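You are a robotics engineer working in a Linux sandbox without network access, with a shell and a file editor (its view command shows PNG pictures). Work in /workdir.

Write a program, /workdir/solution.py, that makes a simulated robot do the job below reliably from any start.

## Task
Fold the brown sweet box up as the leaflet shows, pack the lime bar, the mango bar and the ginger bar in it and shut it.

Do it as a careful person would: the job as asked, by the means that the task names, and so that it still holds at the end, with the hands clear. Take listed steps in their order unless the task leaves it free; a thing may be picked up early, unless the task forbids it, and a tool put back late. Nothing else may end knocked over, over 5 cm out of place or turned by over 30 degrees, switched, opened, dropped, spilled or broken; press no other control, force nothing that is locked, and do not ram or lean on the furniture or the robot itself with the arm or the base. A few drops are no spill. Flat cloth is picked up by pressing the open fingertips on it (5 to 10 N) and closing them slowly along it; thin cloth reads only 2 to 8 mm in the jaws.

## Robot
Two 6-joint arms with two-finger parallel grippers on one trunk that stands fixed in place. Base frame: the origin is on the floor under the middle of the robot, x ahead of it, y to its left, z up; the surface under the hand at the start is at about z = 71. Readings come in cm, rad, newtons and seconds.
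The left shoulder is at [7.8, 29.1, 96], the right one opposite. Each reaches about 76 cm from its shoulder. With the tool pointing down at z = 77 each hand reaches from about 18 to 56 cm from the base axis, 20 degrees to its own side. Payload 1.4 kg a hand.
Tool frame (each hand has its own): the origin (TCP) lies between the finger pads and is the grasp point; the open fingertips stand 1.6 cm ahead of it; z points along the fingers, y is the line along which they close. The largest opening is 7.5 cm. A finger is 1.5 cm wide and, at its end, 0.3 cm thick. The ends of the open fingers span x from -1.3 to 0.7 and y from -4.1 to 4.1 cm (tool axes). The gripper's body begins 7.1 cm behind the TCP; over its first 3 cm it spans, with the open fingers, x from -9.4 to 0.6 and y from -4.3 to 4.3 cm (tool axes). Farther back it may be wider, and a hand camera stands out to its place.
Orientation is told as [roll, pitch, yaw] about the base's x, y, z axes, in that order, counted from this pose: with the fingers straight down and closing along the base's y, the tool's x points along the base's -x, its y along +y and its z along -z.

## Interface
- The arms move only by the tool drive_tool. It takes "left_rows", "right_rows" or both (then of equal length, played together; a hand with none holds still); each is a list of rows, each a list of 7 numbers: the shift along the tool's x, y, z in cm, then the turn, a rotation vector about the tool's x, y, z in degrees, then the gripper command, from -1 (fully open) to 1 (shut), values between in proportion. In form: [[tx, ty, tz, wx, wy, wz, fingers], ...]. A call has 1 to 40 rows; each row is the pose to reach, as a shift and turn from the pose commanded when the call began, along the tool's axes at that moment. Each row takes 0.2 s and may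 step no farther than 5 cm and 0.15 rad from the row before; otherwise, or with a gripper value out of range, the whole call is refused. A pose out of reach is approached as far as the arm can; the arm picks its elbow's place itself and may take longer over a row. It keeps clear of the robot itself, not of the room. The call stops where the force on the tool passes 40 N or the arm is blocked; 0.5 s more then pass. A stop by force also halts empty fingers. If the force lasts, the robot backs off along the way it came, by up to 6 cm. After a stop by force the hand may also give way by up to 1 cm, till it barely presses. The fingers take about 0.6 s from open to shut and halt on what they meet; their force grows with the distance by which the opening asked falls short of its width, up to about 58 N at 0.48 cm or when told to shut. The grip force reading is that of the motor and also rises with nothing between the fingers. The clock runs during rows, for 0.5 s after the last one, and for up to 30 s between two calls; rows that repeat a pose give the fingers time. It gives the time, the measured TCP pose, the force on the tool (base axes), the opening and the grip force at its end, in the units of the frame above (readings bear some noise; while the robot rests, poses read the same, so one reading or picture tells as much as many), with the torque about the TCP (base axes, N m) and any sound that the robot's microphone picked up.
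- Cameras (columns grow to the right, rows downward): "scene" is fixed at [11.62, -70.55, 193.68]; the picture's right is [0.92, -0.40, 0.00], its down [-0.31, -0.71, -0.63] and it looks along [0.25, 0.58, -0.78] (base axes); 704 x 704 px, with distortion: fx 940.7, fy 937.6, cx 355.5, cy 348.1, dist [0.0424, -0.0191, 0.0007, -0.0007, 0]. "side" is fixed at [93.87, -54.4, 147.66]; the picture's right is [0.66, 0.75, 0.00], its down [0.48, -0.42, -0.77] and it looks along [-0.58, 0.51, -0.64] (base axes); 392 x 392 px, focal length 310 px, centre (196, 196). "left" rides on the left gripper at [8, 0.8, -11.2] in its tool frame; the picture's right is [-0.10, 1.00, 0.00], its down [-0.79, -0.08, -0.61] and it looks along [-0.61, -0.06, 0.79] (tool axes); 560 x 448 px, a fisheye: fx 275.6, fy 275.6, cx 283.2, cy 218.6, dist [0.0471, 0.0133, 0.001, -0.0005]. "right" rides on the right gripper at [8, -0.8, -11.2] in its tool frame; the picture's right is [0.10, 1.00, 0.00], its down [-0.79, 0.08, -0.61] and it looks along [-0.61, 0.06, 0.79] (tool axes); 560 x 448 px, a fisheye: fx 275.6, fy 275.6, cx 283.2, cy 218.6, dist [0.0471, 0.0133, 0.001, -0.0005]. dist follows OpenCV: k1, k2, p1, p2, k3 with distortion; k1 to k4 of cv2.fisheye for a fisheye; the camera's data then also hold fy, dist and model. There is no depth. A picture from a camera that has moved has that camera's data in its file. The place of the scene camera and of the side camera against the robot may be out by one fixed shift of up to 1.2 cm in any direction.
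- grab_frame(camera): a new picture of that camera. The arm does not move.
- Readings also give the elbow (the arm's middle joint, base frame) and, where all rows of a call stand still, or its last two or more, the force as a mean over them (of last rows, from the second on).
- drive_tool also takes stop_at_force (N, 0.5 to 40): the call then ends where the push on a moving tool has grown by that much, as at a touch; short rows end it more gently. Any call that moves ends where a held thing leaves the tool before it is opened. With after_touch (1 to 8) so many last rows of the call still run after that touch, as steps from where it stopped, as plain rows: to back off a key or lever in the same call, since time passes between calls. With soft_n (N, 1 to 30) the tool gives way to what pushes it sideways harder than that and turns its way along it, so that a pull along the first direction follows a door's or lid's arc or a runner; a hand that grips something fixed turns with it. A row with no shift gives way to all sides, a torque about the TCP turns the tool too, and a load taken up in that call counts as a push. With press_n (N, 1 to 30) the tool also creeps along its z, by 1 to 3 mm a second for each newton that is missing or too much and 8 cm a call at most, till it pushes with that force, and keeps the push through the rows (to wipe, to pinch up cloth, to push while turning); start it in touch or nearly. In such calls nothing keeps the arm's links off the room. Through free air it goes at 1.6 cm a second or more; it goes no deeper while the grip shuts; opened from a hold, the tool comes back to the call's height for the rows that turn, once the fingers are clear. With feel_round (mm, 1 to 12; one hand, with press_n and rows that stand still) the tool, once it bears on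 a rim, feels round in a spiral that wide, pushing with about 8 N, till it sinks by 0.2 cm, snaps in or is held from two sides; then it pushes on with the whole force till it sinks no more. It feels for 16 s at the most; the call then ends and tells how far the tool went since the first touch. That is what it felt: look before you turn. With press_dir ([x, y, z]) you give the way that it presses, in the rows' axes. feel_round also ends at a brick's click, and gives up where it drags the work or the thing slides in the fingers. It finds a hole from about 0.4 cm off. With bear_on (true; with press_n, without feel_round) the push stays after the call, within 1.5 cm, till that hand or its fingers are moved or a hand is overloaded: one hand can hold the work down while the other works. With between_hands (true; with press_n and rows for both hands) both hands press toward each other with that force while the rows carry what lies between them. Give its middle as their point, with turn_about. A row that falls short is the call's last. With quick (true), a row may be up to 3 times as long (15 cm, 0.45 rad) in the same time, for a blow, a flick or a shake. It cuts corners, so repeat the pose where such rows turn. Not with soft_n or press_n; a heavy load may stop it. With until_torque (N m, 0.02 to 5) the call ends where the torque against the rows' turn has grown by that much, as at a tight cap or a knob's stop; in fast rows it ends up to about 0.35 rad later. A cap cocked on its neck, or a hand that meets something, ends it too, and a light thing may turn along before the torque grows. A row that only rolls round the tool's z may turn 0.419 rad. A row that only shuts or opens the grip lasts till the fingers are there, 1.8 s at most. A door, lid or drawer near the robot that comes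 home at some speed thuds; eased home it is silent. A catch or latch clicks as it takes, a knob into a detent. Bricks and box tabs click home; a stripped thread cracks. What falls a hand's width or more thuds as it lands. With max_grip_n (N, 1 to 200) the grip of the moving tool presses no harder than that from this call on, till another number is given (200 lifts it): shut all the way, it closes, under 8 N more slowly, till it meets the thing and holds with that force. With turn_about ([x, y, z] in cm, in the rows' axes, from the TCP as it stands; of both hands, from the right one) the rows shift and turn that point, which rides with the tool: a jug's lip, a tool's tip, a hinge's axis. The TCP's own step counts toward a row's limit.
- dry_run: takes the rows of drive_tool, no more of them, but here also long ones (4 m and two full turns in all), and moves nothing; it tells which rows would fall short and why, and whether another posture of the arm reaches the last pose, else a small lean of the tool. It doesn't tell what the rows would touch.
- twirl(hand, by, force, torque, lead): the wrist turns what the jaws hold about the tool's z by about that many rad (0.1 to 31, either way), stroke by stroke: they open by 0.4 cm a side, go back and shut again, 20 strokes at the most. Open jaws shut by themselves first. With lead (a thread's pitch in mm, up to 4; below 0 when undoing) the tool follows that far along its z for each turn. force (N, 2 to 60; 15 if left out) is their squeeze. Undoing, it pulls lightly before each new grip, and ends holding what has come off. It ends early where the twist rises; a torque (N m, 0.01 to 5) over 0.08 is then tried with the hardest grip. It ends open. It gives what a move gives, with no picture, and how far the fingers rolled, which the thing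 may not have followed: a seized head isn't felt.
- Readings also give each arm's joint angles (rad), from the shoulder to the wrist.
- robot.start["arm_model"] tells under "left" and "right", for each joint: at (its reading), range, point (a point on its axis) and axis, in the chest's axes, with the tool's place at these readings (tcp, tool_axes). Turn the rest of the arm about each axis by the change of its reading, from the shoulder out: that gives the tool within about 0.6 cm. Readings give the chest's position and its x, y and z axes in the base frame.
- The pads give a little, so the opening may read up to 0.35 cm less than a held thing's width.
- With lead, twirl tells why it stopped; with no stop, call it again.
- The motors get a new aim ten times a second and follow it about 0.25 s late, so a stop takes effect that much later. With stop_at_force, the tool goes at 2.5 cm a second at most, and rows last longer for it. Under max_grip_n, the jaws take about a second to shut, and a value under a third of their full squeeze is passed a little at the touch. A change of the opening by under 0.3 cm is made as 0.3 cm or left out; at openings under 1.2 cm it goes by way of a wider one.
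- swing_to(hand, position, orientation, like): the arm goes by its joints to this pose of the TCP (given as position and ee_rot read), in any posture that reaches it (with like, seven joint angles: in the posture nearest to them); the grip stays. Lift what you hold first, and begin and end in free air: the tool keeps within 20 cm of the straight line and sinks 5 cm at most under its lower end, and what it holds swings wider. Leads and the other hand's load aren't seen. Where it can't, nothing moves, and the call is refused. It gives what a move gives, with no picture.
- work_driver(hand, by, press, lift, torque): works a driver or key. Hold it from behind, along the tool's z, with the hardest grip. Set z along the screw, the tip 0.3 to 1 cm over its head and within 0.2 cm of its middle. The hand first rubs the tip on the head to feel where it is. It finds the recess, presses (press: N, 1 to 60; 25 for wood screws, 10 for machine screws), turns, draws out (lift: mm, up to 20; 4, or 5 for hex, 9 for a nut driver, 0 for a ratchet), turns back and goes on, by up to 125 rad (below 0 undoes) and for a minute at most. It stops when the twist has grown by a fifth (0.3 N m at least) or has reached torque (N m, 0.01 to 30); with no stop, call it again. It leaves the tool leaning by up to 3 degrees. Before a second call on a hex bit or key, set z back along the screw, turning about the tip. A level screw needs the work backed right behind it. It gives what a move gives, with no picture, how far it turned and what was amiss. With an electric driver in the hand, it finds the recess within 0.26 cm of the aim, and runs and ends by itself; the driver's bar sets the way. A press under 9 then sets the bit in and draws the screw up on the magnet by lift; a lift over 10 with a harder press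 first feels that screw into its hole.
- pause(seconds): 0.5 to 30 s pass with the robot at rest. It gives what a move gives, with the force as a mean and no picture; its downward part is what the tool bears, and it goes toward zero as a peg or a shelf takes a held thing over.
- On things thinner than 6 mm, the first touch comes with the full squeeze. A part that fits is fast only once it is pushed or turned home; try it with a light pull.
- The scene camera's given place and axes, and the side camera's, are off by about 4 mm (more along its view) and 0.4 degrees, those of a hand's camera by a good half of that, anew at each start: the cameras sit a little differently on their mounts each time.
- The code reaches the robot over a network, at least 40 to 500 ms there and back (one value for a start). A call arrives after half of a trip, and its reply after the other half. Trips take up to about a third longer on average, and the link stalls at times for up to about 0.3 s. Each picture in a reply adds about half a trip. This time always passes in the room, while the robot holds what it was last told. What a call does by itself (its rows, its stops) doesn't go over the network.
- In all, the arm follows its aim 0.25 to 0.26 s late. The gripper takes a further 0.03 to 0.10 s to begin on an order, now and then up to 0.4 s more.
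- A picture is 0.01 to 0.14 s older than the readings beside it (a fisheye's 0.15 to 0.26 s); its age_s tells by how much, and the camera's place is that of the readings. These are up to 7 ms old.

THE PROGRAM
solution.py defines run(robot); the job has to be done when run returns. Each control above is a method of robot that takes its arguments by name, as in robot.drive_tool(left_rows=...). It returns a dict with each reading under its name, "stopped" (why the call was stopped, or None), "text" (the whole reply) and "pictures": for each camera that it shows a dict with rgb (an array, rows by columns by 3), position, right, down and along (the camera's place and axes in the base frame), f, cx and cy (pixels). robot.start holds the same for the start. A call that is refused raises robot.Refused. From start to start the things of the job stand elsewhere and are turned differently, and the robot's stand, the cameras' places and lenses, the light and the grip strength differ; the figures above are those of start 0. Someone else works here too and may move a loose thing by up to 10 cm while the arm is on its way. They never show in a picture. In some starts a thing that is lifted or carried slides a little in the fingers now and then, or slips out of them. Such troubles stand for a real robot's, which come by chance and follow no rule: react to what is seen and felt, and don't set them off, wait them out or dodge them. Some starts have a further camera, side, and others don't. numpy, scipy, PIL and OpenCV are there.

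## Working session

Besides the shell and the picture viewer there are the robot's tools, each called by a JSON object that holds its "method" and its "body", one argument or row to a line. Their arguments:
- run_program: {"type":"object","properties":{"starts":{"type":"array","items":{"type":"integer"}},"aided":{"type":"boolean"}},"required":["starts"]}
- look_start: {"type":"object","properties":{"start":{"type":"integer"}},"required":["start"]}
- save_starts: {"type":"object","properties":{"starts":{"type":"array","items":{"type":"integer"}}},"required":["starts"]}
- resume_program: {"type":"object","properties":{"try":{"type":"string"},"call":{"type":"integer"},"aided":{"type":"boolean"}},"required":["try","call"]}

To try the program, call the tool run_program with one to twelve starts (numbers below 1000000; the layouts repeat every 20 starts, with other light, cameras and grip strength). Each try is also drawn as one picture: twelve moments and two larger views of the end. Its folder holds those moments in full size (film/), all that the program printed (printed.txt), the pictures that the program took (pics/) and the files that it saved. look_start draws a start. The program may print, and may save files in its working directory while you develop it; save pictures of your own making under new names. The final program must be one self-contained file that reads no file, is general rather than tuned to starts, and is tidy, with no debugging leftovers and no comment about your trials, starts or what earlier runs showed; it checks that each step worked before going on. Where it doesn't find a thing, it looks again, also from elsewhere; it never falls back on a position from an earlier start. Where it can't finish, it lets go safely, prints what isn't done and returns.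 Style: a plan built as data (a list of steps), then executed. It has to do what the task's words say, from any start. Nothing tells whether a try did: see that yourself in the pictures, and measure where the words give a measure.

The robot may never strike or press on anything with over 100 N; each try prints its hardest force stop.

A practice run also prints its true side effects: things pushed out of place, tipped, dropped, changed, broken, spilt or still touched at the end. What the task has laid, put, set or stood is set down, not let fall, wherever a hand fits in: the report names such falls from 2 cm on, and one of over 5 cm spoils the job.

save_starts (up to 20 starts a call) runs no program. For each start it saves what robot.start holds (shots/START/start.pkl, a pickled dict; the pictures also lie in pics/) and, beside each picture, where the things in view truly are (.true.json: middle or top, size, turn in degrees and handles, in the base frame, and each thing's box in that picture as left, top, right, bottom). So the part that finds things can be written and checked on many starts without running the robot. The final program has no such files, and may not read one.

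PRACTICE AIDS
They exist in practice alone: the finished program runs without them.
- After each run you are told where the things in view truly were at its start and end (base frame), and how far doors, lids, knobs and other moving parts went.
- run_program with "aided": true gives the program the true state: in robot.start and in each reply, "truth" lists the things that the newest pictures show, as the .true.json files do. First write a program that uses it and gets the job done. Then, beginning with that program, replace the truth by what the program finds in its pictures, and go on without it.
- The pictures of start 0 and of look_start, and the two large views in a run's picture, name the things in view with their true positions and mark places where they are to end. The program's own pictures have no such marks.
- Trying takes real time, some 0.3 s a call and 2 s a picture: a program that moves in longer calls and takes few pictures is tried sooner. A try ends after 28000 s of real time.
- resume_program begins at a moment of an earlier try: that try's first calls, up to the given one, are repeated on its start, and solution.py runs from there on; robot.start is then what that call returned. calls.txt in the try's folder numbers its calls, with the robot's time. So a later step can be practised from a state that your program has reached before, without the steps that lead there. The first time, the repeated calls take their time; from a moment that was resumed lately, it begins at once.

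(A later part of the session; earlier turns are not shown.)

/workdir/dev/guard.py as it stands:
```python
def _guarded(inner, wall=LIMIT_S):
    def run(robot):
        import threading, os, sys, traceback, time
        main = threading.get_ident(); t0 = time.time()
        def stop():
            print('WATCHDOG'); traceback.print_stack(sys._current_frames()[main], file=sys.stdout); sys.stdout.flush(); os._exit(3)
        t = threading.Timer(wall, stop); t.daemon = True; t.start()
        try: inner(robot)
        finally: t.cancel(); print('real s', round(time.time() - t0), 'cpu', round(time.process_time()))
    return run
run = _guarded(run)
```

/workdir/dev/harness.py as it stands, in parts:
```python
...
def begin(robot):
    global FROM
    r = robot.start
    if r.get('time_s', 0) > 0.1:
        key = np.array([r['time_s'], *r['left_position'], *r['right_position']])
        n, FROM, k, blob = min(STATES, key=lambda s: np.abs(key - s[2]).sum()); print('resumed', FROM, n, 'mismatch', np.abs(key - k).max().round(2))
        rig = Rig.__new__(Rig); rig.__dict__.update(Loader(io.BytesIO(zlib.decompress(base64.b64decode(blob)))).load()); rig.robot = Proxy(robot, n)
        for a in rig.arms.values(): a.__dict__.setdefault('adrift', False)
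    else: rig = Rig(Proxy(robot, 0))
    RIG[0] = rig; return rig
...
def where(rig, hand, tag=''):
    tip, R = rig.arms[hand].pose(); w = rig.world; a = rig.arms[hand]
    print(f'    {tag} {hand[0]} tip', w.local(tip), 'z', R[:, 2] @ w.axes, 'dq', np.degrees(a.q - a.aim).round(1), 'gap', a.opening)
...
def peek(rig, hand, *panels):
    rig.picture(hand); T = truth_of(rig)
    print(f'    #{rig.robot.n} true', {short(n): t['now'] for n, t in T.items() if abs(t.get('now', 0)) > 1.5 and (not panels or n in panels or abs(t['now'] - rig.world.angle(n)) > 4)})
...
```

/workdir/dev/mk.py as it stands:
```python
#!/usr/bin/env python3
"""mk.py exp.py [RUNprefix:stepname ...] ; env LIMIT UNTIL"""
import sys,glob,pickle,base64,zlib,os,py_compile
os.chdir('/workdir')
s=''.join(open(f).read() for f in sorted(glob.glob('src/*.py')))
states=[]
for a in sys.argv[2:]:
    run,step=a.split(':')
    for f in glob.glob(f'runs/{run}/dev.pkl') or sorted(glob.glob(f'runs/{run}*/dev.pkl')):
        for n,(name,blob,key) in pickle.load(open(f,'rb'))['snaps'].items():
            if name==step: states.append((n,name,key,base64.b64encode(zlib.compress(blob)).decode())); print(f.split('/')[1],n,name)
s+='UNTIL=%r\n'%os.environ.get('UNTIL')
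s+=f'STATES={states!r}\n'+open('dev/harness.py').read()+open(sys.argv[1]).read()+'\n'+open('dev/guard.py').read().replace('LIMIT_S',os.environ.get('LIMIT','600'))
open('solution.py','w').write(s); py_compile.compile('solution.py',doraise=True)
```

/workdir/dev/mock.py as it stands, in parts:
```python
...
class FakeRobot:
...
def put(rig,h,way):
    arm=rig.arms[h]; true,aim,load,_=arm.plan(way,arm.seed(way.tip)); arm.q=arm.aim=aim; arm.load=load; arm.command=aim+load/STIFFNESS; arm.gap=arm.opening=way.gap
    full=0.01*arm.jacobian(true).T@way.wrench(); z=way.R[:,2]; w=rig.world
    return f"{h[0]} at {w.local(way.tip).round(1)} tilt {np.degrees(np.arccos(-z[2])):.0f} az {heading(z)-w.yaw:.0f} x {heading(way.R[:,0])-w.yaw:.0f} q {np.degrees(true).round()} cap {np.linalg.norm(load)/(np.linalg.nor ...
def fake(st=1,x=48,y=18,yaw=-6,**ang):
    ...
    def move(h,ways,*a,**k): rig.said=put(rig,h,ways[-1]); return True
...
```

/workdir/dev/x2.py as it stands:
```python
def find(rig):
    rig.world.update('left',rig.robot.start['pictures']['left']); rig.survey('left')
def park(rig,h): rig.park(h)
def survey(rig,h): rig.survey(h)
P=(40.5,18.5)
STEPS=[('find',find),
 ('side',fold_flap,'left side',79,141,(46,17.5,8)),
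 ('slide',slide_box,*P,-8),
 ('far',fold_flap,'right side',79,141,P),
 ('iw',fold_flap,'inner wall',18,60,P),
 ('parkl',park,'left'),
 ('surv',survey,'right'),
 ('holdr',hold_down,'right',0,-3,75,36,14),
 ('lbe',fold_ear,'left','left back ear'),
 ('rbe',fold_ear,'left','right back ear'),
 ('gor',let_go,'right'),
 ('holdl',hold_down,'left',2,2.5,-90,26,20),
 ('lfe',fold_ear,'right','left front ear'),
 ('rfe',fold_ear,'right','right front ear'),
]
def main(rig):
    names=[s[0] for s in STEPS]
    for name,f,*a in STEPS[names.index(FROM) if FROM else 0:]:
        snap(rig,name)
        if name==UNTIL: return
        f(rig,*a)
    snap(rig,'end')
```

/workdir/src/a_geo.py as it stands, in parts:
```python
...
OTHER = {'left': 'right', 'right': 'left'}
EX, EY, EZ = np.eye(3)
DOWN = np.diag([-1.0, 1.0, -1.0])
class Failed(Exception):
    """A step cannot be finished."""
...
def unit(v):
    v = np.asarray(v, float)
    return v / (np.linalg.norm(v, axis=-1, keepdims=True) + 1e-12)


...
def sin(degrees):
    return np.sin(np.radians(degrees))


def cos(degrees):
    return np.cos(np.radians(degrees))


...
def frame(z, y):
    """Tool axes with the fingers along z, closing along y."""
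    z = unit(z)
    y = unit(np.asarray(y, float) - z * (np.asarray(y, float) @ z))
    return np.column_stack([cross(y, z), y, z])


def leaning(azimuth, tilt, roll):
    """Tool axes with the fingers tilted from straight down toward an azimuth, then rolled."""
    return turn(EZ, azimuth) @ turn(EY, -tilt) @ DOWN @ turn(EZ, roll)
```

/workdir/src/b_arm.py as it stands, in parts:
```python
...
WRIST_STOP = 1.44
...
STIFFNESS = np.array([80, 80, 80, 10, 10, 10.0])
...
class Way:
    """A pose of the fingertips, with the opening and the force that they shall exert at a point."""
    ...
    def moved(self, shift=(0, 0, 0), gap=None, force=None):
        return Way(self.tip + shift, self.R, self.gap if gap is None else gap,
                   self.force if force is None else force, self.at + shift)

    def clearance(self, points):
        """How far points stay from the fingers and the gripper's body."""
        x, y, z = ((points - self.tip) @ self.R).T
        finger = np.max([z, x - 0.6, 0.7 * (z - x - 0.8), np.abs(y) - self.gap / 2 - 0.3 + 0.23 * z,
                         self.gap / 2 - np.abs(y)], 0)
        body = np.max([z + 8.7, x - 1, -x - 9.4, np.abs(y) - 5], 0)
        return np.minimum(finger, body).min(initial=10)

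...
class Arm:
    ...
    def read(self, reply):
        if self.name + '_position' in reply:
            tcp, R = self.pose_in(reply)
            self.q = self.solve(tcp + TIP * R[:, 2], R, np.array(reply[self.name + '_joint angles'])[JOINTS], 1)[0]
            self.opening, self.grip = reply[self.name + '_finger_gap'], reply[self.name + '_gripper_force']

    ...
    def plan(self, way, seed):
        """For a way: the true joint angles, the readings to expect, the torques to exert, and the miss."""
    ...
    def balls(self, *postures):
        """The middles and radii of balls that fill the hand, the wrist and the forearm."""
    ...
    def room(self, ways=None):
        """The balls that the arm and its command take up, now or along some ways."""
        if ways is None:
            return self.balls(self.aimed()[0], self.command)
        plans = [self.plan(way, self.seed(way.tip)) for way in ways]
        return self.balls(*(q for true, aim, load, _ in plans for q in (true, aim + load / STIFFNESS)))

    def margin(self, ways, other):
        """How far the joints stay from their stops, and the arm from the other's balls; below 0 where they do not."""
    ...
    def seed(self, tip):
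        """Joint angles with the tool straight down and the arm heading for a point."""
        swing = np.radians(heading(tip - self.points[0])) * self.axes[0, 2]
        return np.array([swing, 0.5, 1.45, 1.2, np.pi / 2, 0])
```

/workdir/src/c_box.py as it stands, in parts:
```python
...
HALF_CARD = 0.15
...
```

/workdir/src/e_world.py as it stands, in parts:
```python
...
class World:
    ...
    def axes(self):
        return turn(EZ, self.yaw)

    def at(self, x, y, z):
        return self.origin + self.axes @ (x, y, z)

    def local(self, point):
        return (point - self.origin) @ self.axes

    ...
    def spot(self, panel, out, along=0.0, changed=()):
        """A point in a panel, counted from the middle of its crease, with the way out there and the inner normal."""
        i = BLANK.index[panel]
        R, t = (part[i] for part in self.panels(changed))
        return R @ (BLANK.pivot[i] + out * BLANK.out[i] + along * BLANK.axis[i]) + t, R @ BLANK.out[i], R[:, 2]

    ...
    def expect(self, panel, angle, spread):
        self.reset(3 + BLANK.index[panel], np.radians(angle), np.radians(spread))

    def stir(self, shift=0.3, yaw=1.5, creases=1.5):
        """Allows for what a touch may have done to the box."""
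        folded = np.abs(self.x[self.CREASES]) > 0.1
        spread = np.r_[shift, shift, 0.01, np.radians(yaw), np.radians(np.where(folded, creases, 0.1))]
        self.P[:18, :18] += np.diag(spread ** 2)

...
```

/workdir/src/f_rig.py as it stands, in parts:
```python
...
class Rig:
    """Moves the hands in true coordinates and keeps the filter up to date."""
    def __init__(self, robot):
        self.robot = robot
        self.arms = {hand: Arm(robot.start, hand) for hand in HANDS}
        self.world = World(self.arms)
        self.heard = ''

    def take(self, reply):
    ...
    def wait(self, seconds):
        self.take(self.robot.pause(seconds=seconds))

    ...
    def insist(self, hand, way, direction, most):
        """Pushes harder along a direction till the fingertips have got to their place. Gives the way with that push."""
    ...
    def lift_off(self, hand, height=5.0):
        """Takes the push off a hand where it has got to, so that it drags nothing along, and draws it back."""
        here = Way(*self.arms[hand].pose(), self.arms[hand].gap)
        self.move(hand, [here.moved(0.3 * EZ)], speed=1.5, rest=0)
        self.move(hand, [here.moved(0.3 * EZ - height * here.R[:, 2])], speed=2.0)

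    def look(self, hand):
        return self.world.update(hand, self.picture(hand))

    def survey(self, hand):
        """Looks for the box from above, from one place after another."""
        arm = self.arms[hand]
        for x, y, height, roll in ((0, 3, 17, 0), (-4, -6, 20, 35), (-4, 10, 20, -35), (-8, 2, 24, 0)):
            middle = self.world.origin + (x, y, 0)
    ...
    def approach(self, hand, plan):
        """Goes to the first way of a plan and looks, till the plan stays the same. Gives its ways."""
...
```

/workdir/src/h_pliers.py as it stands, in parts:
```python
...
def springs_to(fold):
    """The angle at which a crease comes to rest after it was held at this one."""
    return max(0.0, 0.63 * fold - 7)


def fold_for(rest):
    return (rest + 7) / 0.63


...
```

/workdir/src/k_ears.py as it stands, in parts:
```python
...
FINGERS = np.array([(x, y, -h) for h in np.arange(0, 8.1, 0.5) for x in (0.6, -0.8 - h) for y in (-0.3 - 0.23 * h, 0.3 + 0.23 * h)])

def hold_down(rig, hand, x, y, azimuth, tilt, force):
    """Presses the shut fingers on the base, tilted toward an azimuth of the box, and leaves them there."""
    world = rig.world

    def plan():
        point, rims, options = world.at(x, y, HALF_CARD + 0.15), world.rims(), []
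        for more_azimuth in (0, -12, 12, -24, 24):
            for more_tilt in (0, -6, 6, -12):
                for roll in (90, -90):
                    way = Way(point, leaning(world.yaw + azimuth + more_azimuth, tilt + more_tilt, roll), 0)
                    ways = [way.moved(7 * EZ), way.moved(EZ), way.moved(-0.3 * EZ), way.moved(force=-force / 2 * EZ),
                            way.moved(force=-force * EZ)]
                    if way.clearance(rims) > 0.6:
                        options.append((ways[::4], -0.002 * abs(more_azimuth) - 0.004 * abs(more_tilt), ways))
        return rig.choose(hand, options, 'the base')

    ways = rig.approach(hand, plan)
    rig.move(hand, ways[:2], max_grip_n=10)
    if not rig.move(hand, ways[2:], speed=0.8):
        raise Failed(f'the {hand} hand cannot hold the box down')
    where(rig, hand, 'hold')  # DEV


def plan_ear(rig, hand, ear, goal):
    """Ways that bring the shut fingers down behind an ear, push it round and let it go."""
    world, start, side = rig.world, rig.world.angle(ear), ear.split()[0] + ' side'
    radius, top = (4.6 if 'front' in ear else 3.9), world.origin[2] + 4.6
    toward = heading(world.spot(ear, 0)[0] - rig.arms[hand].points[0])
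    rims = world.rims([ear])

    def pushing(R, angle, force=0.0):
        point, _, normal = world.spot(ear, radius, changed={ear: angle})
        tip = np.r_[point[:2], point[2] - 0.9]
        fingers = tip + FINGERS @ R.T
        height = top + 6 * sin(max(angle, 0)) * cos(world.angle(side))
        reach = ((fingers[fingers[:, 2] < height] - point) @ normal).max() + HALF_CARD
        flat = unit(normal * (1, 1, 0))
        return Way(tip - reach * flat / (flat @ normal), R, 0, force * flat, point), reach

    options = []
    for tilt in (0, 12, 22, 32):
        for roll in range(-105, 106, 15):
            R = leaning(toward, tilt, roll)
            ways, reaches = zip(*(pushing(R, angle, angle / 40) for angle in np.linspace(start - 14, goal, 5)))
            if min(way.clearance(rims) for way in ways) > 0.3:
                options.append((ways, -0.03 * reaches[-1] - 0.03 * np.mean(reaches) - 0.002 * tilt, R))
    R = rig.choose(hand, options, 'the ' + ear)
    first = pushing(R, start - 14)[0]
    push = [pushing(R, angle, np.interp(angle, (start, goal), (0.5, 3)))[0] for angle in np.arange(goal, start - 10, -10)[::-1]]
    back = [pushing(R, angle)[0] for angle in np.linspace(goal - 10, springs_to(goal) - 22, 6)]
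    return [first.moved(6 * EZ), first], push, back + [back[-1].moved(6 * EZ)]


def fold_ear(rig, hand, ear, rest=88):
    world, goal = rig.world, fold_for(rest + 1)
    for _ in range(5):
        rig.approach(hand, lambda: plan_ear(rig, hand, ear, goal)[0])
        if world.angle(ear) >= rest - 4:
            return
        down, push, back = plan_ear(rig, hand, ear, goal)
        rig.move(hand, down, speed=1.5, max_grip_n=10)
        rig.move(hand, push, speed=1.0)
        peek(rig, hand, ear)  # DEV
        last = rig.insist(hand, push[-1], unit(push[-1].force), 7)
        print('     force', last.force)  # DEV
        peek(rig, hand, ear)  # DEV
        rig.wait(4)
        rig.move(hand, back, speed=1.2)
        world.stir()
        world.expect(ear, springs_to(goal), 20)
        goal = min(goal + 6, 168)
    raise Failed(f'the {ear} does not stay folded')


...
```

```bash
cd /workdir; python3 - <<'E'
p='/workdir/src/f_rig.py'; s=open(p).read()
s=s.replace('''    def look(self, hand):
        return''','''    def look(self, hand):
        for _ in range(4):
            before = self.arms[hand].q
            self.wait(0.5)
            if np.abs(self.arms[hand].q - before).max() < 0.004:
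                break
        return''')
open(p,'w').write(s)
p='/workdir/src/k_ears.py'; s=open(p).read()
s=s.replace("def hold_down(rig, hand, x, y, azimuth, tilt, force):","def hold_down(rig, hand, x, y, azimuth, tilt, force):")
s=s.replace("pushing(R, angle, angle / 40)","pushing(R, angle)").replace("np.interp(angle, (start, goal), (0.5, 3))","np.interp(angle, (start, goal), (0.2, 0.6))")
s=s.replace("def fold_ear(rig, hand, ear, rest=88):\n    world, goal = rig.world, fold_for(rest + 1)","def fold_ear(rig, hand, ear, rest=86):\n    world, goal = rig.world, fold_for(rest + 1)")
s=s.replace("rest - 4:","rest - 5:").replace("unit(push[-1].force), 7)","unit(push[-1].force), 3)")
s=s.replace("""        world.expect(ear, springs_to(goal), 20)
""","""        world.expect(ear, springs_to(goal), 20)
        world.expect(side, world.angle(side) - 2, 5)
""").replace("    world, goal = rig.world, fold_for(rest + 1)\n","    world, goal, side = rig.world, fold_for(rest + 1), ear.split()[0] + ' side'\n")
open(p,'w').write(s)
E
cat > src/l_front.py <<'E'


# ---------------------------------------------------------------- the front wall

def brace(rig, hand, push):
    """Lets the hand that holds the box down lean against a push along the box's y."""
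    way = rig.holds[hand]
    rig.move(hand, [way.moved(force=way.force - push * rig.world.axes[:, 1])], speed=1.0)


def facing(world, flip, y, z, tilt, gap=0.0, push=0.0, press=0.0, squeeze=0.0):
    """Fingers that lean toward the lid, the nearer one with its tip at (y, z) of the box."""
    closing = world.axes @ (0, cos(tilt), sin(tilt))
    R = frame(world.axes @ (0, sin(tilt), -cos(tilt)), flip * closing)
    return Way(world.at(0, y, z) + gap / 2 * closing, R, max(0.0, gap - squeeze), world.axes @ (0, push, -press))


def plan_front(rig, strokes, what):
    options = [([way for ways in strokes(flip, tilt) for way in ways][::2], 0.004 * tilt, strokes(flip, tilt))
               for flip in (1, -1) for tilt in (45, 40, 35)]
    return rig.choose('right', options, what)


def raise_front(rig):
    """Ploughs the shut fingers under the raised inner wall and pushes the front wall upright."""
    world = rig.world

    def strokes(flip, tilt):
        edge = world.local(world.spot('inner wall', 5.0)[0])
        start = min(edge[1], -11) - 1.5
        path = [(-15, 1.0, 1), (-13, 1.0, 3), (-11, 1.3, 5), (-9, 2.4, 6), (-7.6, 3.3, 8)]
        down = [facing(world, flip, start, z, tilt) for z in (max(edge[2] + 2, 7), 1.1)]
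        push = [facing(world, flip, y, z, tilt, push=force) for y, z, force in path if y > start]
        return down, push, [facing(world, flip, y, z, tilt) for y, z in ((-9.5, 3), (-14, 3), (-15, 10))]

    for _ in range(4):
        rig.approach('right', lambda: plan_front(rig, strokes, 'the front wall')[0])
        if world.angle('front wall') > 38:
            return
        down, push, back = plan_front(rig, strokes, 'the front wall')
        brace(rig, 'left', 4)
        rig.move('right', down, speed=1.5, max_grip_n=10)
        for way in push:  # DEV
            rig.move('right', [way], speed=0.8); where(rig, 'right'); peek(rig, 'right')  # DEV
        last = rig.insist('right', push[-1], world.axes[:, 1], 13)
        print(last.force); where(rig, 'right'); where(rig, 'left'); peek(rig, 'right')  # DEV
        rig.wait(4)
        rig.move('right', back, speed=1.2)
        world.stir(0.5)
        for panel, angle in (('front wall', 48), ('wall top', 8), ('inner wall', world.angle('inner wall'))):
            world.expect(panel, angle, 12)
    raise Failed('the front wall does not stay up')


def roll_front(rig):
    """Folds the wall top and the inner wall over the ears and pinches the wall till the tabs click."""
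    world = rig.world

    def strokes(flip, tilt):
        def leading(y, z, push=0.0, press=0.0):
            return facing(world, flip, y - 4.6 * cos(tilt), z - 4.6 * sin(tilt), tilt, 4.6, push, press)

        start = min(world.local(world.spot('inner wall', out)[0])[1] for out in (0, 5)) - 1.5
        down = [leading(start, z) for z in (13, 7.8)]
        over = [leading(-6.8 + 3.3 * sin(bend), 5.1 + 3.3 * cos(bend), 5, 6 * sin(bend)) for bend in (0, 20, 40, 60)]
        shape = [(3.4, 4.2, 28, 6, 7), (3.0, 3.7, 14, 7, 8), (2.4, 2.9, 5, 8, 6), (2.0, 2.0, 2, 8, 4), (2.0, 1.0, 0, 7, 2)]
        under = [facing(world, flip, -7.3, z, lean, gap, push, press, 0.2) for z, gap, lean, push, press in shape]
        return down, over + under

    down, roll = plan_front(rig, strokes, 'the inner wall')
    rig.approach('right', lambda: plan_front(rig, strokes, 'the inner wall')[0])
    down, roll = plan_front(rig, strokes, 'the inner wall')
    rig.move('right', down, speed=1.5, max_grip_n=30)
    for way in roll + [roll[-1].moved(gap=0)]:  # DEV
        rig.move('right', [way], speed=0.8, spin=0.06, rest=2); where(rig, 'right'); peek(rig, 'right')  # DEV
    rig.wait(3)
    rig.move('right', [roll[-1].moved(gap=3, force=(0, 0, 0))], rest=3)
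    peek(rig, 'right')  # DEV
    rig.lift_off('right', 7)
    for panel in ('front wall', 'wall top', 'inner wall'):
        world.expect(panel, 88, 8)
    rig.look('right')
E
python3 - <<'E'
p='/workdir/src/k_ears.py'; s=open(p).read()
s=s.replace("    where(rig, hand, 'hold')  # DEV","    rig.holds[hand] = ways[-1]\n    where(rig, hand, 'hold')  # DEV"); open(p,'w').write(s)
p='/workdir/src/f_rig.py'; s=open(p).read()
s=s.replace("        self.heard = ''\n","        self.heard, self.holds = '', {}\n"); open(p,'w').write(s)
p='/workdir/dev/harness.py'; s=open(p).read()
s=s.replace("        for a in rig.arms.values(): a.__dict__","        rig.__dict__.setdefault('holds', {})\n        for a in rig.arms.values(): a.__dict__"); open(p,'w').write(s)
p='/workdir/dev/x2.py'; s=open(p).read()
s=s.replace("P=(40.5,18.5)","P=(40.5,17.5)").replace("*P,-8","*P,-10").replace("'inner wall',18,60","'inner wall',27,62").replace("'left',2,2.5,-90","'left',1,2.5,-90")
s=s.replace("'right front ear'),\n","'right front ear'),\n ('up',raise_front),\n ('roll',roll_front),\n"); open(p,'w').write(s)
E
cat > dev/t11.py <<'E'
exec(open('/workdir/dev/mock.py').read())
ch=Rig.choose
def choose(self,hand,options,what,coming=None):
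    arm=self.arms[hand]; balls=self.arms[OTHER[hand]].room(coming); print('   ',what,[round(arm.margin(o[0],balls),2) for o in options][:8])
    return ch(self,hand,options,what,coming)
for x,y,yaw in ((40.5,17.5,-10),(42,19,-4),(39,16,-16)):
    r=fake(1,x,y,yaw,left_side=76,right_side=76,inner_wall=28,left_back_ear=88,right_back_ear=88,left_front_ear=88,right_front_ear=88); r.look=lambda h:1
    Rig.choose=ch; hold_down(r,'left',1,2.5,-90,26,20); print(x,y,yaw,r.said); Rig.choose=choose
    try: raise_front(r); roll_front(r)
    except Failed as e: print(e)
E
python3 dev/t11.py | uniq
```

```text
40.5 17.5 -10 l at [1.  2.5 0.3] tilt 20 az -90 x 180 q [ 7. 49. 93. 40. 70. -4.] cap 1.00
    the front wall [np.float64(0.17), np.float64(0.15), np.float64(0.13), np.float64(-0.12), np.float64(-0.14), np.float64(-0.14)]
[1.39 7.88 0.  ]
    the front wall [np.float64(0.17), np.float64(0.15), np.float64(0.13), np.float64(-0.04), np.float64(-0.05), np.float64(-0.06)]
    the inner wall [np.float64(-0.44), np.float64(-0.44), np.float64(-0.44), np.float64(-0.04), np.float64(-0.06), np.float64(-0.07)]
the right hand cannot reach the inner wall
42 19 -4 l at [1.  2.5 0.3] tilt 20 az -90 x 180 q [ 4. 49. 92. 39. 70. -0.] cap 1.00
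    the front wall [np.float64(0.18), np.float64(0.16), np.float64(0.14), np.float64(-3.01), np.float64(-3.25), np.float64(-3.34)]
[0.56 7.98 0.  ]
    the front wall [np.float64(0.17), np.float64(0.15), np.float64(0.14), np.float64(-0.48), np.float64(-0.83), np.float64(-1.05)]
    the inner wall [np.float64(-3.38), np.float64(-3.38), np.float64(-3.38), np.float64(-1.13), np.float64(-1.51), np.float64(-1.74)]
the right hand cannot reach the inner wall
39 16 -16 l at [1.  2.5 0.3] tilt 20 az -90 x 180 q [10. 48. 94. 40. 70. -6.] cap 1.00
    the front wall [np.float64(0.16), np.float64(0.14), np.float64(0.12), np.float64(0.05), np.float64(0.04), np.float64(0.03)]
[2.21 7.69 0.  ]
    the front wall [np.float64(0.16), np.float64(0.14), np.float64(0.12), np.float64(0.12), np.float64(0.1), np.float64(0.09)]
    the inner wall [np.float64(-0.03), np.float64(-0.03), np.float64(-0.03), np.float64(-0.03), np.float64(-0.03), np.float64(-0.03)]
the right hand cannot reach the inner wall
```

```bash
cd /workdir; cat >> dev/mock.py <<'E'
def why(rig,hand,ways,coming=None):
    arm=rig.arms[hand]; other=rig.arms[OTHER[hand]].room(coming); q=arm.seed(ways[0].tip); worst={}
    for k,way in enumerate(ways):
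        q,aim,load,miss=arm.plan(way,q); c=aim+load/STIFFNESS; room=np.minimum(np.minimum(aim,c)-arm.range[:,0],arm.range[:,1]-np.maximum(aim,c)); b=arm.balls(q,c)
        ap=np.linalg.norm(b[:,None,:3]-other[:,:3],axis=2)-b[:,None,3]-other[:,3]
        for n,v in ((f'J{room.argmin()+1}',room.min()),('miss',0.2-miss),('J4stop',WRIST_STOP-q[3]),('elbow',(min(aim[2],c[2])-0.35)/2),('beam',(b[:10,0]-b[:10,3]).min()/40-0.35),('apart',(ap.min()-1)/25)):
            if v<worst.get(n,(0.12,))[0]: worst[n]=(v,k)
    return ' '.join(f'{n}={v:.2f}@{k}' for n,(v,k) in worst.items()) or 'ok'
def verbose(n=8):
    def choose(self,hand,options,what,coming=None):
        print('   ',what,' | '.join(why(self,hand,o[0],coming) for o in options[:n])); return CH(self,hand,options,what,coming)
    Rig.choose=choose if n else CH
CH=Rig.choose
E
cat > dev/t11.py <<'E'
exec(open('/workdir/dev/mock.py').read())
for x,y,yaw in ((40,10.5,-10),(41.5,12,-4),(38.5,9,-16)):
    r=fake(1,x,y,yaw,front_wall=48,wall_top=8,left_side=76,right_side=76,inner_wall=28,left_back_ear=88,right_back_ear=88,left_front_ear=88,right_front_ear=88); r.look=lambda h:1
    verbose(0); hold_down(r,'left',1,2.5,-90,26,20); print(x,y,yaw,r.said); verbose()
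    try: roll_front(r)
    except Failed as e: print(e)
E
python3 dev/t11.py | uniq
```

```text
40 10.5 -10 l at [1.  2.5 0.3] tilt 20 az -90 x 180 q [16. 50. 91. 37. 70.  7.] cap 1.00
    the inner wall apart=-0.02@4 | apart=-0.02@4 | apart=-0.02@4 | J6=-0.15@0 miss=-0.99@0 apart=0.01@5 | J6=-0.15@0 miss=-1.24@0 apart=0.01@5 | J6=-0.15@0 miss=-1.35@0 apart=0.01@5
the right hand cannot reach the inner wall
41.5 12 -4 l at [1.  2.5 0.3] tilt 20 az -90 x 180 q [13. 49. 91. 36. 70. 10.] cap 1.00
    the inner wall apart=-0.02@4 elbow=0.11@5 | apart=-0.02@4 elbow=0.11@5 | apart=-0.02@4 elbow=0.11@5 | J6=-0.18@4 miss=-4.22@0 apart=0.03@5 | J6=-0.18@4 miss=-4.43@0 apart=0.03@5 | J6=-0.18@4 miss=-4.49@0 apart=0.03@5
the right hand cannot reach the inner wall
38.5 9 -16 l at [1.  2.5 0.3] tilt 20 az -90 x 180 q [19. 50. 91. 38. 70.  4.] cap 1.00
    the inner wall apart=-0.03@4 | apart=-0.03@4 | apart=-0.03@4 | J6=-0.04@0 apart=-0.00@5 | J6=-0.06@0 apart=-0.00@5 | J6=-0.06@0 apart=-0.00@5
the right hand cannot reach the inner wall
```

```bash
cd /workdir; python3 - <<'E'
p='/workdir/src/l_front.py'; s=open(p).read()
s=s.replace("shape = [(3.4, 4.2, 28, 6, 7), (3.0, 3.7, 14, 7, 8), (2.4, 2.9, 5, 8, 6), (2.0, 2.0, 2, 8, 4), (2.0, 1.0, 0, 7, 2)]","shape = [(3.8, 4.1, 24, 4, 7), (3.3, 3.5, 8, 3, 8), (2.4, 2.5, 2, 3, 6), (1.9, 1.7, 0, 2, 3), (1.9, 1.0, 0, 2, 1)]")
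s=s.replace("5.1 + 3.3 * cos(bend), 5, 6 * sin(bend))","5.1 + 3.3 * cos(bend), 4.5, 5 * sin(bend))")
s=s.replace("    down, roll = plan_front(rig, strokes, 'the inner wall')\n    rig.approach","    rig.approach")
open(p,'w').write(s)
E
sed -i "s/'left',1,2.5,-90,26,20/'left',0,3,-90,26,16/" dev/t11.py; python3 dev/t11.py | uniq
```

```text
40 10.5 -10 l at [-0.   3.   0.3] tilt 14 az -90 x 180 q [18. 47. 94. 37. 76.  8.] cap 1.00
    the inner wall apart=-0.02@4 | apart=-0.02@4 | apart=-0.02@4 | J6=-0.15@0 miss=-0.99@0 apart=0.04@5 | J6=-0.15@0 miss=-1.24@0 apart=0.04@5 | J6=-0.15@0 miss=-1.35@0 apart=0.04@5
the right hand cannot reach the inner wall
41.5 12 -4 l at [-0.   3.   0.3] tilt 14 az -90 x 180 q [15. 48. 94. 36. 76. 11.] cap 1.00
    the inner wall apart=-0.02@4 elbow=0.11@5 | apart=-0.02@4 elbow=0.11@5 | apart=-0.02@4 elbow=0.11@5 | J6=-0.16@1 miss=-4.22@0 apart=0.04@5 | J6=-0.17@1 miss=-4.43@0 apart=0.04@5 | J6=-0.17@1 miss=-4.49@0 apart=0.04@5
the right hand cannot reach the inner wall
38.5 9 -16 l at [-0.   3.   0.3] tilt 14 az -90 x 180 q [21. 47. 94. 38. 76.  5.] cap 1.00
    the inner wall apart=-0.01@4 | apart=-0.01@4 | apart=-0.01@4 | J6=-0.04@0 apart=0.03@5 | J6=-0.06@0 apart=0.03@5 | J6=-0.06@0 apart=0.03@5
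the right hand cannot reach the inner wall
```

```bash
cd /workdir; cat > dev/t12.py <<'E'
exec(open('/workdir/dev/mock.py').read())
r=fake(1,40,10.5,-10,front_wall=48,wall_top=8,left_side=76,right_side=76,inner_wall=28,left_back_ear=86,right_back_ear=86,left_front_ear=88,right_front_ear=88); w=r.world; L,R=r.arms['left'],r.arms['right']
rims=w.rims()
for x,y,az,tilt,roll in ((0,3,-90,14,90),(0,2.5,-90,20,90),(0,1.5,-90,30,90),(0,0,-90,45,90),(0,3,-90,32,0),(0,3,-90,32,180),(0,4,-90,36,0),(0,4,-90,36,180),(2,2,-50,30,90),(2,2,-50,30,-90),(1,1,-45,40,90),(1,1,-45,40,-90),(0,3,-45,30,0),(0,3,-45,30,180)):
    way=Way(w.at(x,y,0.3),leaning(w.yaw+az,tilt,roll),0,-16*EZ); s=put(r,'left',way); o=L.room(); out=[]
    for flip in (1,-1):
        best=(9,)
        for z,gap,lean,push,press in [(3.8, 4.1, 24, 4, 7), (3.3, 3.5, 8, 3, 8), (2.4, 2.5, 2, 3, 6), (1.9, 1.7, 0, 2, 3)]:
            b=R.room([facing(w,flip,-7.3,z,lean,gap,push,press)]); ap=np.linalg.norm(b[:,None,:3]-o[:,:3],axis=2)-b[:,None,3]-o[:,3]
            best=min(best,(round(ap.min(),1),*np.unravel_index(ap.argmin(),ap.shape)))
        out.append([float(v) for v in best])
    print((x,y,az,tilt,roll),'clear %.1f'%way.clearance(rims),why(r,'left',[way],[Way((30,-40,96),DOWN,0)]),s[s.index('q'):],out)
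E
python3 dev/t12.py
```

```text
(0, 3, -90, 14, 90) clear 1.2 J6=-0.15@0 miss=-14.64@0 q [  22.   32.  123.   22.   76. -127.] cap 1.00 [[2.5, 23.0, 8.0], [-1.0, 23.0, 8.0]]
(0, 2.5, -90, 20, 90) clear 0.9 J6=-0.15@0 miss=-15.35@0 q [  19.   32.  125.   20.   70. -127.] cap 1.00 [[3.1, 20.0, 3.0], [0.5, 18.0, 3.0]]
(0, 1.5, -90, 30, 90) clear 0.5 J6=-0.15@0 miss=-16.37@0 q [  16.   34.  126.   17.   60. -127.] cap 1.00 [[3.8, 20.0, 3.0], [1.2, 18.0, 3.0]]
(0, 0, -90, 45, 90) clear -0.7 J6=-0.15@0 miss=-17.86@0 q [  12.   39.  126.   13.   45. -127.] cap 1.00 [[4.9, 20.0, 3.0], [2.2, 18.0, 3.0]]
(0, 3, -90, 32, 0) clear 2.0 ok q [ 17.  39. 109.  27.  58. -82.] cap 1.00 [[-0.9, 17.0, 3.0], [-0.7, 17.0, 3.0]]
(0, 3, -90, 32, 180) clear 2.0 ok q [  5.  48. 107.  28.  58.  84.] cap 1.00 [[2.2, 17.0, 20.0], [0.3, 23.0, 5.0]]
(0, 4, -90, 36, 0) clear 2.1 ok q [ 13.  40. 109.  28.  54. -86.] cap 1.00 [[1.0, 17.0, 3.0], [0.8, 23.0, 3.0]]
(0, 4, -90, 36, 180) clear 2.1 ok q [  2.  50. 105.  30.  54.  80.] cap 1.00 [[3.9, 17.0, 20.0], [1.7, 23.0, 5.0]]
(2, 2, -50, 30, 90) clear 0.1 J6=-0.08@0 q [  24.   32.  135.  -12.   73. -123.] cap 0.87 [[1.7, 20.0, 3.0], [-2.1, 23.0, 8.0]]
(2, 2, -50, 30, -90) clear -0.5 ok q [ 12.  39. 118.   1.  68.  46.] cap 1.00 [[3.3, 20.0, 5.0], [0.7, 18.0, 5.0]]
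(1, 1, -45, 40, 90) clear -0.8 J6=0.07@0 q [  25.   34.  145.  -36.   71. -114.] cap 0.76 [[1.8, 20.0, 3.0], [-1.4, 18.0, 3.0]]
(1, 1, -45, 40, -90) clear -0.7 ok q [ 11.  38. 131. -21.  64.  54.] cap 1.00 [[3.7, 20.0, 5.0], [0.9, 18.0, 5.0]]
(0, 3, -45, 30, 0) clear 1.9 ok q [ 21.  31. 126.  -3.  74. -30.] cap 1.00 [[-1.2, 17.0, 3.0], [-0.8, 23.0, 8.0]]
(0, 3, -45, 30, 180) clear -0.9 J6=-0.15@0 miss=-5.02@0 q [ 12.  35. 141. -19.  70. 127.] cap 0.97 [[1.0, 17.0, 5.0], [-0.7, 8.0, 5.0]]
```

```bash
cd /workdir; python3 - <<'E'
p='/workdir/src/k_ears.py'; s=open(p).read()
a=s.index("def hold_down"); b=s.index("    ways = rig.approach(hand, plan)")
s=s[:a]+'''def hold_down(rig, hand, y, azimuth, tilt, roll, force):
    """Presses the shut fingers on the middle line of the base, tilted toward an azimuth of the box, and leaves them there."""
    world = rig.world

    def plan():
        point, rims, options = world.at(0, y, HALF_CARD), world.rims(), []
        for more_azimuth in (0, -8, 8, -16, 16, -24, 24):
            for more_tilt in (0, -5, -10):
                R = leaning(world.yaw + azimuth + more_azimuth, tilt + more_tilt, roll)
                way = Way(point - min(FINGERS[:4] @ R.T, key=lambda corner: corner[2]), R, 0, at=point)
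                ways = [way.moved(7 * EZ), way.moved(EZ), way.moved(-0.3 * EZ), way.moved(force=-force / 2 * EZ),
                        way.moved(force=-force * EZ)]
                if way.clearance(rims) > 0.6:
                    options.append((ways[::4], -0.002 * abs(more_azimuth) - 0.006 * abs(more_tilt), ways))
        return rig.choose(hand, options, 'the base')

'''+s[b:]
open(p,'w').write(s)
p='/workdir/dev/x2.py'; s=open(p).read()
s=s.replace("'right',0,-3,75,36,14","'right',-2.5,75,36,90,14").replace("'left',1,2.5,-90,26,20","'left',2.5,-90,33,180,20")
s=s.replace(" ('roll',roll_front),\n"," ('parkr',park,'right'),\n ('offl',lambda rig: rig.lift_off('left',9)),\n ('drag',drag_box,40,10.5),\n ('holdl2',hold_down,'left',3.5,-90,33,180,16),\n ('roll',roll_front),\n"); open(p,'w').write(s)
E
cat > dev/t11.py <<'E'
exec(open('/workdir/dev/mock.py').read())
for dx,dy,yaw in ((0,0,-10),(1.5,1.5,-4),(-1.5,-1.5,-16)):
    r=fake(1,40.5+dx,17.5+dy,yaw,left_side=76,right_side=76,inner_wall=28); r.look=lambda h:1; verbose(0)
    hold_down(r,'right',-2.5,75,36,90,14); print(r.said)
    r=fake(1,40.5+dx,17.5+dy,yaw,left_side=76,right_side=76,inner_wall=28,left_back_ear=88,right_back_ear=88); r.look=lambda h:1
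    hold_down(r,'left',2.5,-90,33,180,20); print(r.said)
    for ear in ('left front ear','right front ear'):
        d,p,b=plan_ear(r,'right',ear,148); print('  ',why(r,'right',p),put(r,'right',p[-1])); r.world.expect(ear,88,1)
    verbose(3); raise_front(r); verbose(0)
    r.world.x[1]-=7; put(r,'right',Way((30,-40,96),DOWN,0)); hold_down(r,'left',3.5,-90,33,180,16); print(r.said); verbose(3)
    roll_front(r)
E
python3 dev/t11.py | uniq
```

```text
r at [ 0.6 -2.4  0.3] tilt 36 az 75 x 165 q [44. 57. 86.  3. 78. 73.] cap 0.79
l at [0.3 1.8 0.6] tilt 33 az -90 x -90 q [ -4.  50. 103.  36.  58.  73.] cap 1.00
   beam=0.06@0 apart=0.05@15 r at [-5.6 -3.5  2. ] tilt 12 az 70 x 145 q [53. 57. 71. 40. 89. 98.] cap 1.00
   ok r at [ 5.6 -3.4  2. ] tilt 32 az 53 x 156 q [43. 57. 78. 13. 90. 75.] cap 1.00
    the front wall apart=0.10@3 | apart=0.08@3 | apart=0.06@3
[1.39 7.88 0.  ]
    the front wall apart=0.08@2 | apart=0.06@2 | apart=0.04@2
l at [0.3 2.8 0.6] tilt 33 az -90 x -90 q [  5.  49. 105.  29.  57.  84.] cap 1.00
    the inner wall apart=0.04@4 | apart=0.04@4 | apart=0.04@4
r at [ 0.6 -2.4  0.3] tilt 36 az 75 x 165 q [43. 63. 72. 11. 74. 67.] cap 0.79
l at [0.3 1.8 0.6] tilt 33 az -90 x -90 q [ -7.  50. 104.  34.  58.  77.] cap 1.00
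   apart=0.06@15 r at [-5.5 -3.5  2. ] tilt 12 az 62 x 137 q [52. 61. 63. 44. 89. 99.] cap 1.00
   apart=0.12@15 r at [ 5.6 -3.5  2. ] tilt 32 az 47 x 163 q [44. 65. 61. 23. 90. 61.] cap 1.00
    the front wall apart=0.10@3 | apart=0.08@3 | apart=0.07@3
[0.56 7.98 0.  ]
    the front wall apart=0.08@2 | apart=0.06@2 | apart=0.04@2
l at [0.3 2.8 0.6] tilt 33 az -90 x -90 q [  2.  48. 106.  26.  57.  88.] cap 1.00
    the inner wall elbow=0.07@5 apart=0.04@4 | elbow=0.07@5 apart=0.04@4 | elbow=0.07@5 apart=0.04@4
r at [ 0.6 -2.4  0.3] tilt 36 az 75 x 165 q [46. 52. 97. -5. 82. 79.] cap 0.79
l at [0.3 1.8 0.6] tilt 33 az -90 x -90 q [ -1.  50. 102.  38.  59.  70.] cap 1.00
   beam=0.06@0 apart=0.04@14 r at [-5.1 -3.7  2. ] tilt 32 az 78 x -85 q [ 59.  47.  94.   8.  89. -17.] cap 1.00
   ok r at [ 5.4 -3.6  2. ] tilt 32 az 59 x 162 q [44. 51. 90.  7. 90. 75.] cap 1.00
    the front wall apart=0.09@3 | apart=0.08@3 | apart=0.06@3
[2.21 7.69 0.  ]
    the front wall apart=0.07@2 | apart=0.05@2 | apart=0.03@2
l at [0.3 2.8 0.6] tilt 33 az -90 x -90 q [  8.  50. 103.  33.  57.  80.] cap 1.00
    the inner wall apart=0.04@4 | apart=0.04@4 | apart=0.04@4
```

```bash
cd /workdir; LIMIT=1500 dev/mk.py dev/x2.py 042:iw
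```

```text
042_start1 233 iw
```

{"method": "resume_program", "body": {
  "try": "042_start1",
  "call": 233,
  "aided": true
}}

```text
start 1: the program ran to its end; ended at 759 s after 203 calls; force stops 0; side effects: sweets is still touched; picture: runs/043_start1/film.png
truly, at the start (base frame, cm): brown sweet box middle [48.5, 18.4, 73.1], turned -6.0 degrees; lime bar middle [40.9, -11.4, 74.7], turned -91.0 degrees; brown sweet box inside top [48.5, 18.5, 73.3], turned -6.0 degrees; mango bar middle [48.9, -11.4, 74.7], turned -91.0 degrees; ginger bar middle [56.9, -11.5, 74.7], turned -91.0 degrees; brown sweet box left side middle [38.0, 19.6, 73.1], turned to -0.0 degrees (shut 90.0, open 0.0); brown sweet box left front ear middle [36.9, 9.9, 73.1], turned to -0.0 degrees (shut 90.0, open 0.0); brown sweet box left back ear middle [39.1, 29.0, 73.1], turned to 0.0 degrees (shut 90.0, open 0.0); sweets board middle [48.9, -11.4, 73.4], turned -91.0 degrees; brown sweet box front wall middle [47.4, 8.9, 73.1], turned to -0.0 degrees (shut 90.0, open 0.0); brown sweet box wall top middle [47.1, 6.2, 73.1], turned to -0.0 degrees (shut 90.0, open 0.0); brown sweet box back wall middle [49.5, 27.8, 73.1], turned to -0.0 degrees (shut 90.0, open 0.0); brown sweet box inner wall middle [46.8, 3.6, 73.1], turned to 0.0 degrees (shut 90.0, open 0.0); brown sweet box left lid wing middle [41.2, 38.2, 73.1], turned to 0.0 degrees (shut 90.0, open 0.0); brown sweet box right side middle [58.9, 17.2, 73.1], turned to -0.0 degrees (shut 90.0, open 0.0); brown sweet box lid middle [50.6, 36.8, 73.1], turned to 0.0 degrees (shut 90.0, open 0.0)
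truly, at the end (base frame, cm): brown sweet box middle [43.5, 20.7, 73.1], turned -8.0 degrees; lime bar middle [40.9, -11.4, 74.7], turned -91.0 degrees; brown sweet box inside top [43.5, 20.9, 73.3], turned -8.0 degrees; mango bar middle [48.9, -11.4, 74.7], turned -91.0 degrees; ginger bar middle [56.9, -11.5, 74.7], turned -91.0 degrees; brown sweet box inner wall middle [42.0, 9.6, 79.4], turned to 30.9 degrees (shut 90.0, open 0.0); brown sweet box back wall middle [44.7, 30.2, 73.2], turned to 0.0 degrees (shut 90.0, open 0.0); brown sweet box left back ear middle [38.3, 28.6, 76.1], turned to 83.8 degrees (shut 90.0, open 0.0); brown sweet box right back ear middle [50.8, 27.1, 76.2], turned to 80.5 degrees (shut 90.0, open 0.0); brown sweet box left side middle [34.8, 21.9, 75.4], turned to 76.2 degrees (shut 90.0, open 0.0); brown sweet box right side middle [52.3, 19.5, 75.4], turned to 70.9 degrees (shut 90.0, open 0.0); brown sweet box wall top middle [42.1, 10.2, 76.9], turned to 1.2 degrees (shut 90.0, open 0.0); brown sweet box left front ear middle [36.7, 14.6, 76.1], turned to 87.4 degrees (shut 90.0, open 0.0); brown sweet box right front ear middle [48.7, 13.2, 76.3], turned to 90.2 degrees (shut 90.0, open 0.0); brown sweet box front wall middle [42.3, 12.0, 74.9], turned to 47.2 degrees (shut 90.0, open 0.0); brown sweet box lid middle [45.9, 39.1, 73.2], turned to -0.0 degrees (shut 90.0, open 0.0)
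truly, parts that move: brown sweet box left side turns from 90 (shut) to 0 (open) degrees: -0 at the start, -0 to 92.2 on the way, 76.2 at the end; brown sweet box left front ear turns from 90 (shut) to 0 (open) degrees: -0 at the start, -0.4 to 150.7 on the way, 87.4 at the end; brown sweet box left back ear turns from 90 (shut) to 0 (open) degrees: 0 at the start, -0.4 to 144.9 on the way, 83.8 at the end; brown sweet box front wall turns from 90 (shut) to 0 (open) degrees: -0 at the start, -0.2 to 94.6 on the way, 47.2 at the end; brown sweet box wall top turns from 90 (shut) to 0 (open) degrees: -0 at the start, -0.4 to 9.3 on the way, 1.2 at the end; brown sweet box back wall turns from 90 (shut) to 0 (open) degrees: -0 at the start, -0.1 to 0.1 on the way, 0 at the end; brown sweet box inner wall turns from 90 (shut) to 0 (open) degrees: 0 at the start, 0 to 56.3 on the way, 30.9 at the end; brown sweet box left lid wing turns from 90 (shut) to 0 (open) degrees: 0 at the start, 0 to 0.2 on the way, 0.2 at the end
real s 545 cpu 31
```

```bash
cd /workdir; cut -c1-170 runs/043_start1/out.txt
```

```text
resumed iw 233 mismatch 0.02
== iw @234 t=386.3
  #237 l 0.77/86 box 38.9 18.9 -10 err(-1.9 -0.7 -0.0 0 t0) ls 76/77 rs 77/79
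   #241 4.45 tilt -2.6 in -0.22 gap 4.83 G 33.1 a 1.1
   #247 30.15 tilt 26.5 in 0.18 gap 4.28 G 9.3 a 26.9
  #254 l 0.84/128 box 38.9 19.0 -10 err(-2.0 -0.6 -0.0 0 t0) iw 9/10
  #264 l 0.85/140 box 40.7 17.5 -9 err(-2.0 -0.8 -0.0 -0 t0)
  #267 l 0.75/84 box 40.8 17.5 -9 err(-1.9 -0.8 -0.0 -0 t0)
   #271 4.41 tilt -2.2 in -0.05 gap 4.41 G 17.0 a 11.8
   #277 39.5 tilt 27.8 in 0.05 gap 4.22 G 7.5 a 39.5
  #284 l WIDE 0.73/92 box 40.8 17.5 -9 err(-1.9 -0.8 -0.0 -0 t0) iw 15~3/18
   #288 4.34 tilt -1.7 in -0.07 gap 4.20 G 12.7 a 20.9
   #291 4.17 tilt -1.1 in 0.02 gap 4.05 G 22.0 a 21.7
   #297 44.71 tilt 27.9 in 0.07 gap 3.99 G 8.5 a 49.3
  #304 l 0.70/88 box 40.8 17.6 -9 err(-2.0 -0.8 -0.0 -0 t0) iw 22/25
   #308 4.15 tilt -2.7 in -0.12 gap 3.97 G 13.1 a 26.8
   #311 4.0 tilt -2.0 in -0.04 gap 3.84 G 21.2 a 27.1
   #317 52.49 tilt 27.4 in -0.02 gap 3.74 G 8.0 a 56.3
  #324 l 0.70/96 box 40.8 17.7 -9 err(-2.0 -0.8 -0.0 -0 t0) iw 28/30
== parkl @325 t=526.9
== surv @327 t=533.0
  #330 r WIDE 0.77/85 box 41.3 18.9 -9 err(-1.5 0.4 -0.0 -0 t0) rs 76/79
== holdr @331 t=539.3
  #334 r 0.86/129 box 40.8 19.2 -8 err(-2.0 0.7 -0.1 1 t0) rs 75/79
    hold r tip [ 0.63 -2.33  0.23] z [ 0.15  0.57 -0.81] dq [ 0.   0.1  0.2 -0.7 -0.   0.1] gap 0.0
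== lbe @337 t=551.7
  #340 l 0.81/84 box 41.0 18.5 -9 err(-1.8 -0.1 0.0 0 t0) rs 75/79
    #343 true {'lbe': 144.8}
     force [-0.55 -0.23 -0.  ]
    #344 true {'lbe': 144.8}
  #349 l 0.86/135 box 41.0 18.5 -9 err(-1.8 -0.1 0.0 0 t0) ls 76~4/75 lbe 85/84 rs 75/79
== rbe @350 t=578.9
  #354 l 0.90/94 box 41.3 18.3 -9 err(-1.5 -0.3 0.2 0 t0) ls 75~4/75 rs 75/79
    #357 true {'rbe': 122.3, 'rs': 89.9}
     force [ 0.7 -0.6 -0. ]
    #359 true {'rbe': 123.0, 'rs': 86.3}
  #364 l 0.84/100 box 41.0 18.3 -9 err(-1.8 -0.3 0.2 0 t0) ls 75~4/75 rbe 72/72
    #367 true {'rbe': 137.8}
     force [ 0.5  -0.34 -0.  ]
    #368 true {'rbe': 137.8}
  #373 l 0.89/103 box 41.0 18.3 -9 err(-1.8 -0.3 0.2 0 t0) ls 75~4/75 rs 72/74 rbe 81/81
== gor @374 t=625.5
== holdl @378 t=637.3
  #381 l 0.79/124 box 41.1 18.4 -9 err(-1.7 -0.1 -0.1 0 t0)
    hold l tip [-0.08  1.96  0.12] z [-0.01 -0.54 -0.84] dq [-0.1  0.4  0.4 -0.3  0.6 -0.1] gap 0.04
== lfe @384 t=648.9
  #387 r 0.78/76 box 41.0 18.3 -9 err(-1.8 -0.2 0.2 0 t0)
  #390 r 0.90/87 box 41.0 18.3 -9 err(-1.8 -0.2 0.3 0 t0)
    #393 true {'lfe': 113.1, 'ls': 92.1}
     force [-1.4  1.2 -0. ]
    #395 true {'lfe': 149.2, 'ls': 92.2}
  #400 r 0.81/83 box 41.1 18.2 -9 err(-1.7 -0.4 0.1 0 t0) ls 81/81 lfe 85/87
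== rfe @401 t=697.7
  #404 r 0.78/57 box 41.1 18.3 -9 err(-1.7 -0.3 0.1 0 t0)
    #407 true {'rfe': 154.9}
     force [ 0.55  0.24 -0.  ]
    #408 true {'rfe': 154.9}
  #413 r 0.71/82 box 41.0 18.5 -9 err(-1.8 -0.1 0.1 0 t0) rfe 88/90
== up @414 t=727.5
  #417 r 0.83/119 box 41.0 18.4 -9 err(-1.8 -0.2 0.1 0 t0) lfe 83/87 rfe 87/90
     r tip [  0.24 -15.22   1.01] z [ 0.    0.71 -0.71] dq [-0.4 -0.   0.  -0.  -0.1 -0.2] gap 0.0
    #421 true {'iw': 35.4, 'wt': 2.9, 'lbe': 84.1, 'rbe': 80.9, 'ls': 81.1, 'rs': 71.1, 'lfe': 87.4, 'rfe': 90.2}
     r tip [  0.37 -13.02   1.3 ] z [ 0.01  0.71 -0.71] dq [-0.2 -0.3 -0.5  0.8  0.2 -0.3] gap 0.0
    #423 true {'iw': 44.5, 'wt': 7.0, 'fw': 7.6, 'lbe': 84.0, 'rbe': 80.8, 'ls': 81.1, 'rs': 71.1, 'lfe': 87.4, 'rfe': 90.2}
     r tip [  0.33 -12.53   0.61] z [-0.    0.68 -0.73] dq [-1.4 -0.1  0.4  2.6  0.5 -0.9] gap 0.0
    #425 true {'iw': 48.2, 'wt': 7.9, 'fw': 6.3, 'lbe': 84.0, 'rbe': 80.8, 'ls': 81.1, 'lfe': 87.4, 'rfe': 90.2, 'rs': 71.1}
     r tip [  0.41 -12.01   0.48] z [-0.    0.64 -0.77] dq [-2.2  0.3  1.   4.8  2.  -1.6] gap 0.0
    #427 true {'iw': 51.2, 'wt': 9.3, 'fw': 5.3, 'lbe': 84.0, 'rbe': 80.7, 'ls': 81.1, 'lfe': 87.4, 'rfe': 90.1, 'rs': 71.1}
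     r tip [  0.47 -10.96   1.06] z [ 0.    0.62 -0.78] dq [-2.2  0.2  1.1  5.6  2.8 -1.8] gap 0.0
    #429 true {'iw': 46.5, 'wt': 8.8, 'fw': 11.9, 'lbe': 83.8, 'rbe': 80.6, 'ls': 81.1, 'lfe': 87.3, 'rfe': 90.1, 'rs': 71.1}
[ 2.03 12.84  0.  ]
     r tip [-0.09 -4.19  6.24] z [ 0.01  0.8  -0.61] dq [ 1.9 -0.2 -1.4 -7.3 -2.3  1.6] gap 0.0
     l tip [ 0.35  3.61 -0.01] z [ 0.   -0.5  -0.87] dq [-1.5 -0.2 -0.5  0.3  3.3 -0.3] gap 0.06
    #431 true {'iw': 30.6, 'wt': 3.2, 'fw': 94.6, 'lfe': 110.9, 'lbe': 83.8, 'rfe': 103.8, 'rbe': 80.5, 'ls': 76.3, 'rs': 71.0}
  #436 r 0.70/79 box 41.3 19.6 -8 err(-2.2 -1.1 0.1 -0 t0) lfe 80/87 rfe 87/90 fw 48~4/47 wt 5~10/1 iw 27~9/31
Traceback (most recent call last):
  File "solution.py", line 1285, in <lambda>
    rig.approach('right', lambda: plan_front(rig, strokes, 'the front wall')[0])
                                  ~~~~~~~~~~^^^^^^^^^^^^^^^^^^^^^^^^^^^^^^^^
  File "solution.py", line 1269, in plan_front
    return rig.choose('right', options, what)
           ~~~~~~~~~~^^^^^^^^^^^^^^^^^^^^^^^^
  File "solution.py", line 848, in choose
    raise Failed(f'the {hand} hand cannot reach {what}')
<run_path>.Failed: the right hand cannot reach the front wall
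```

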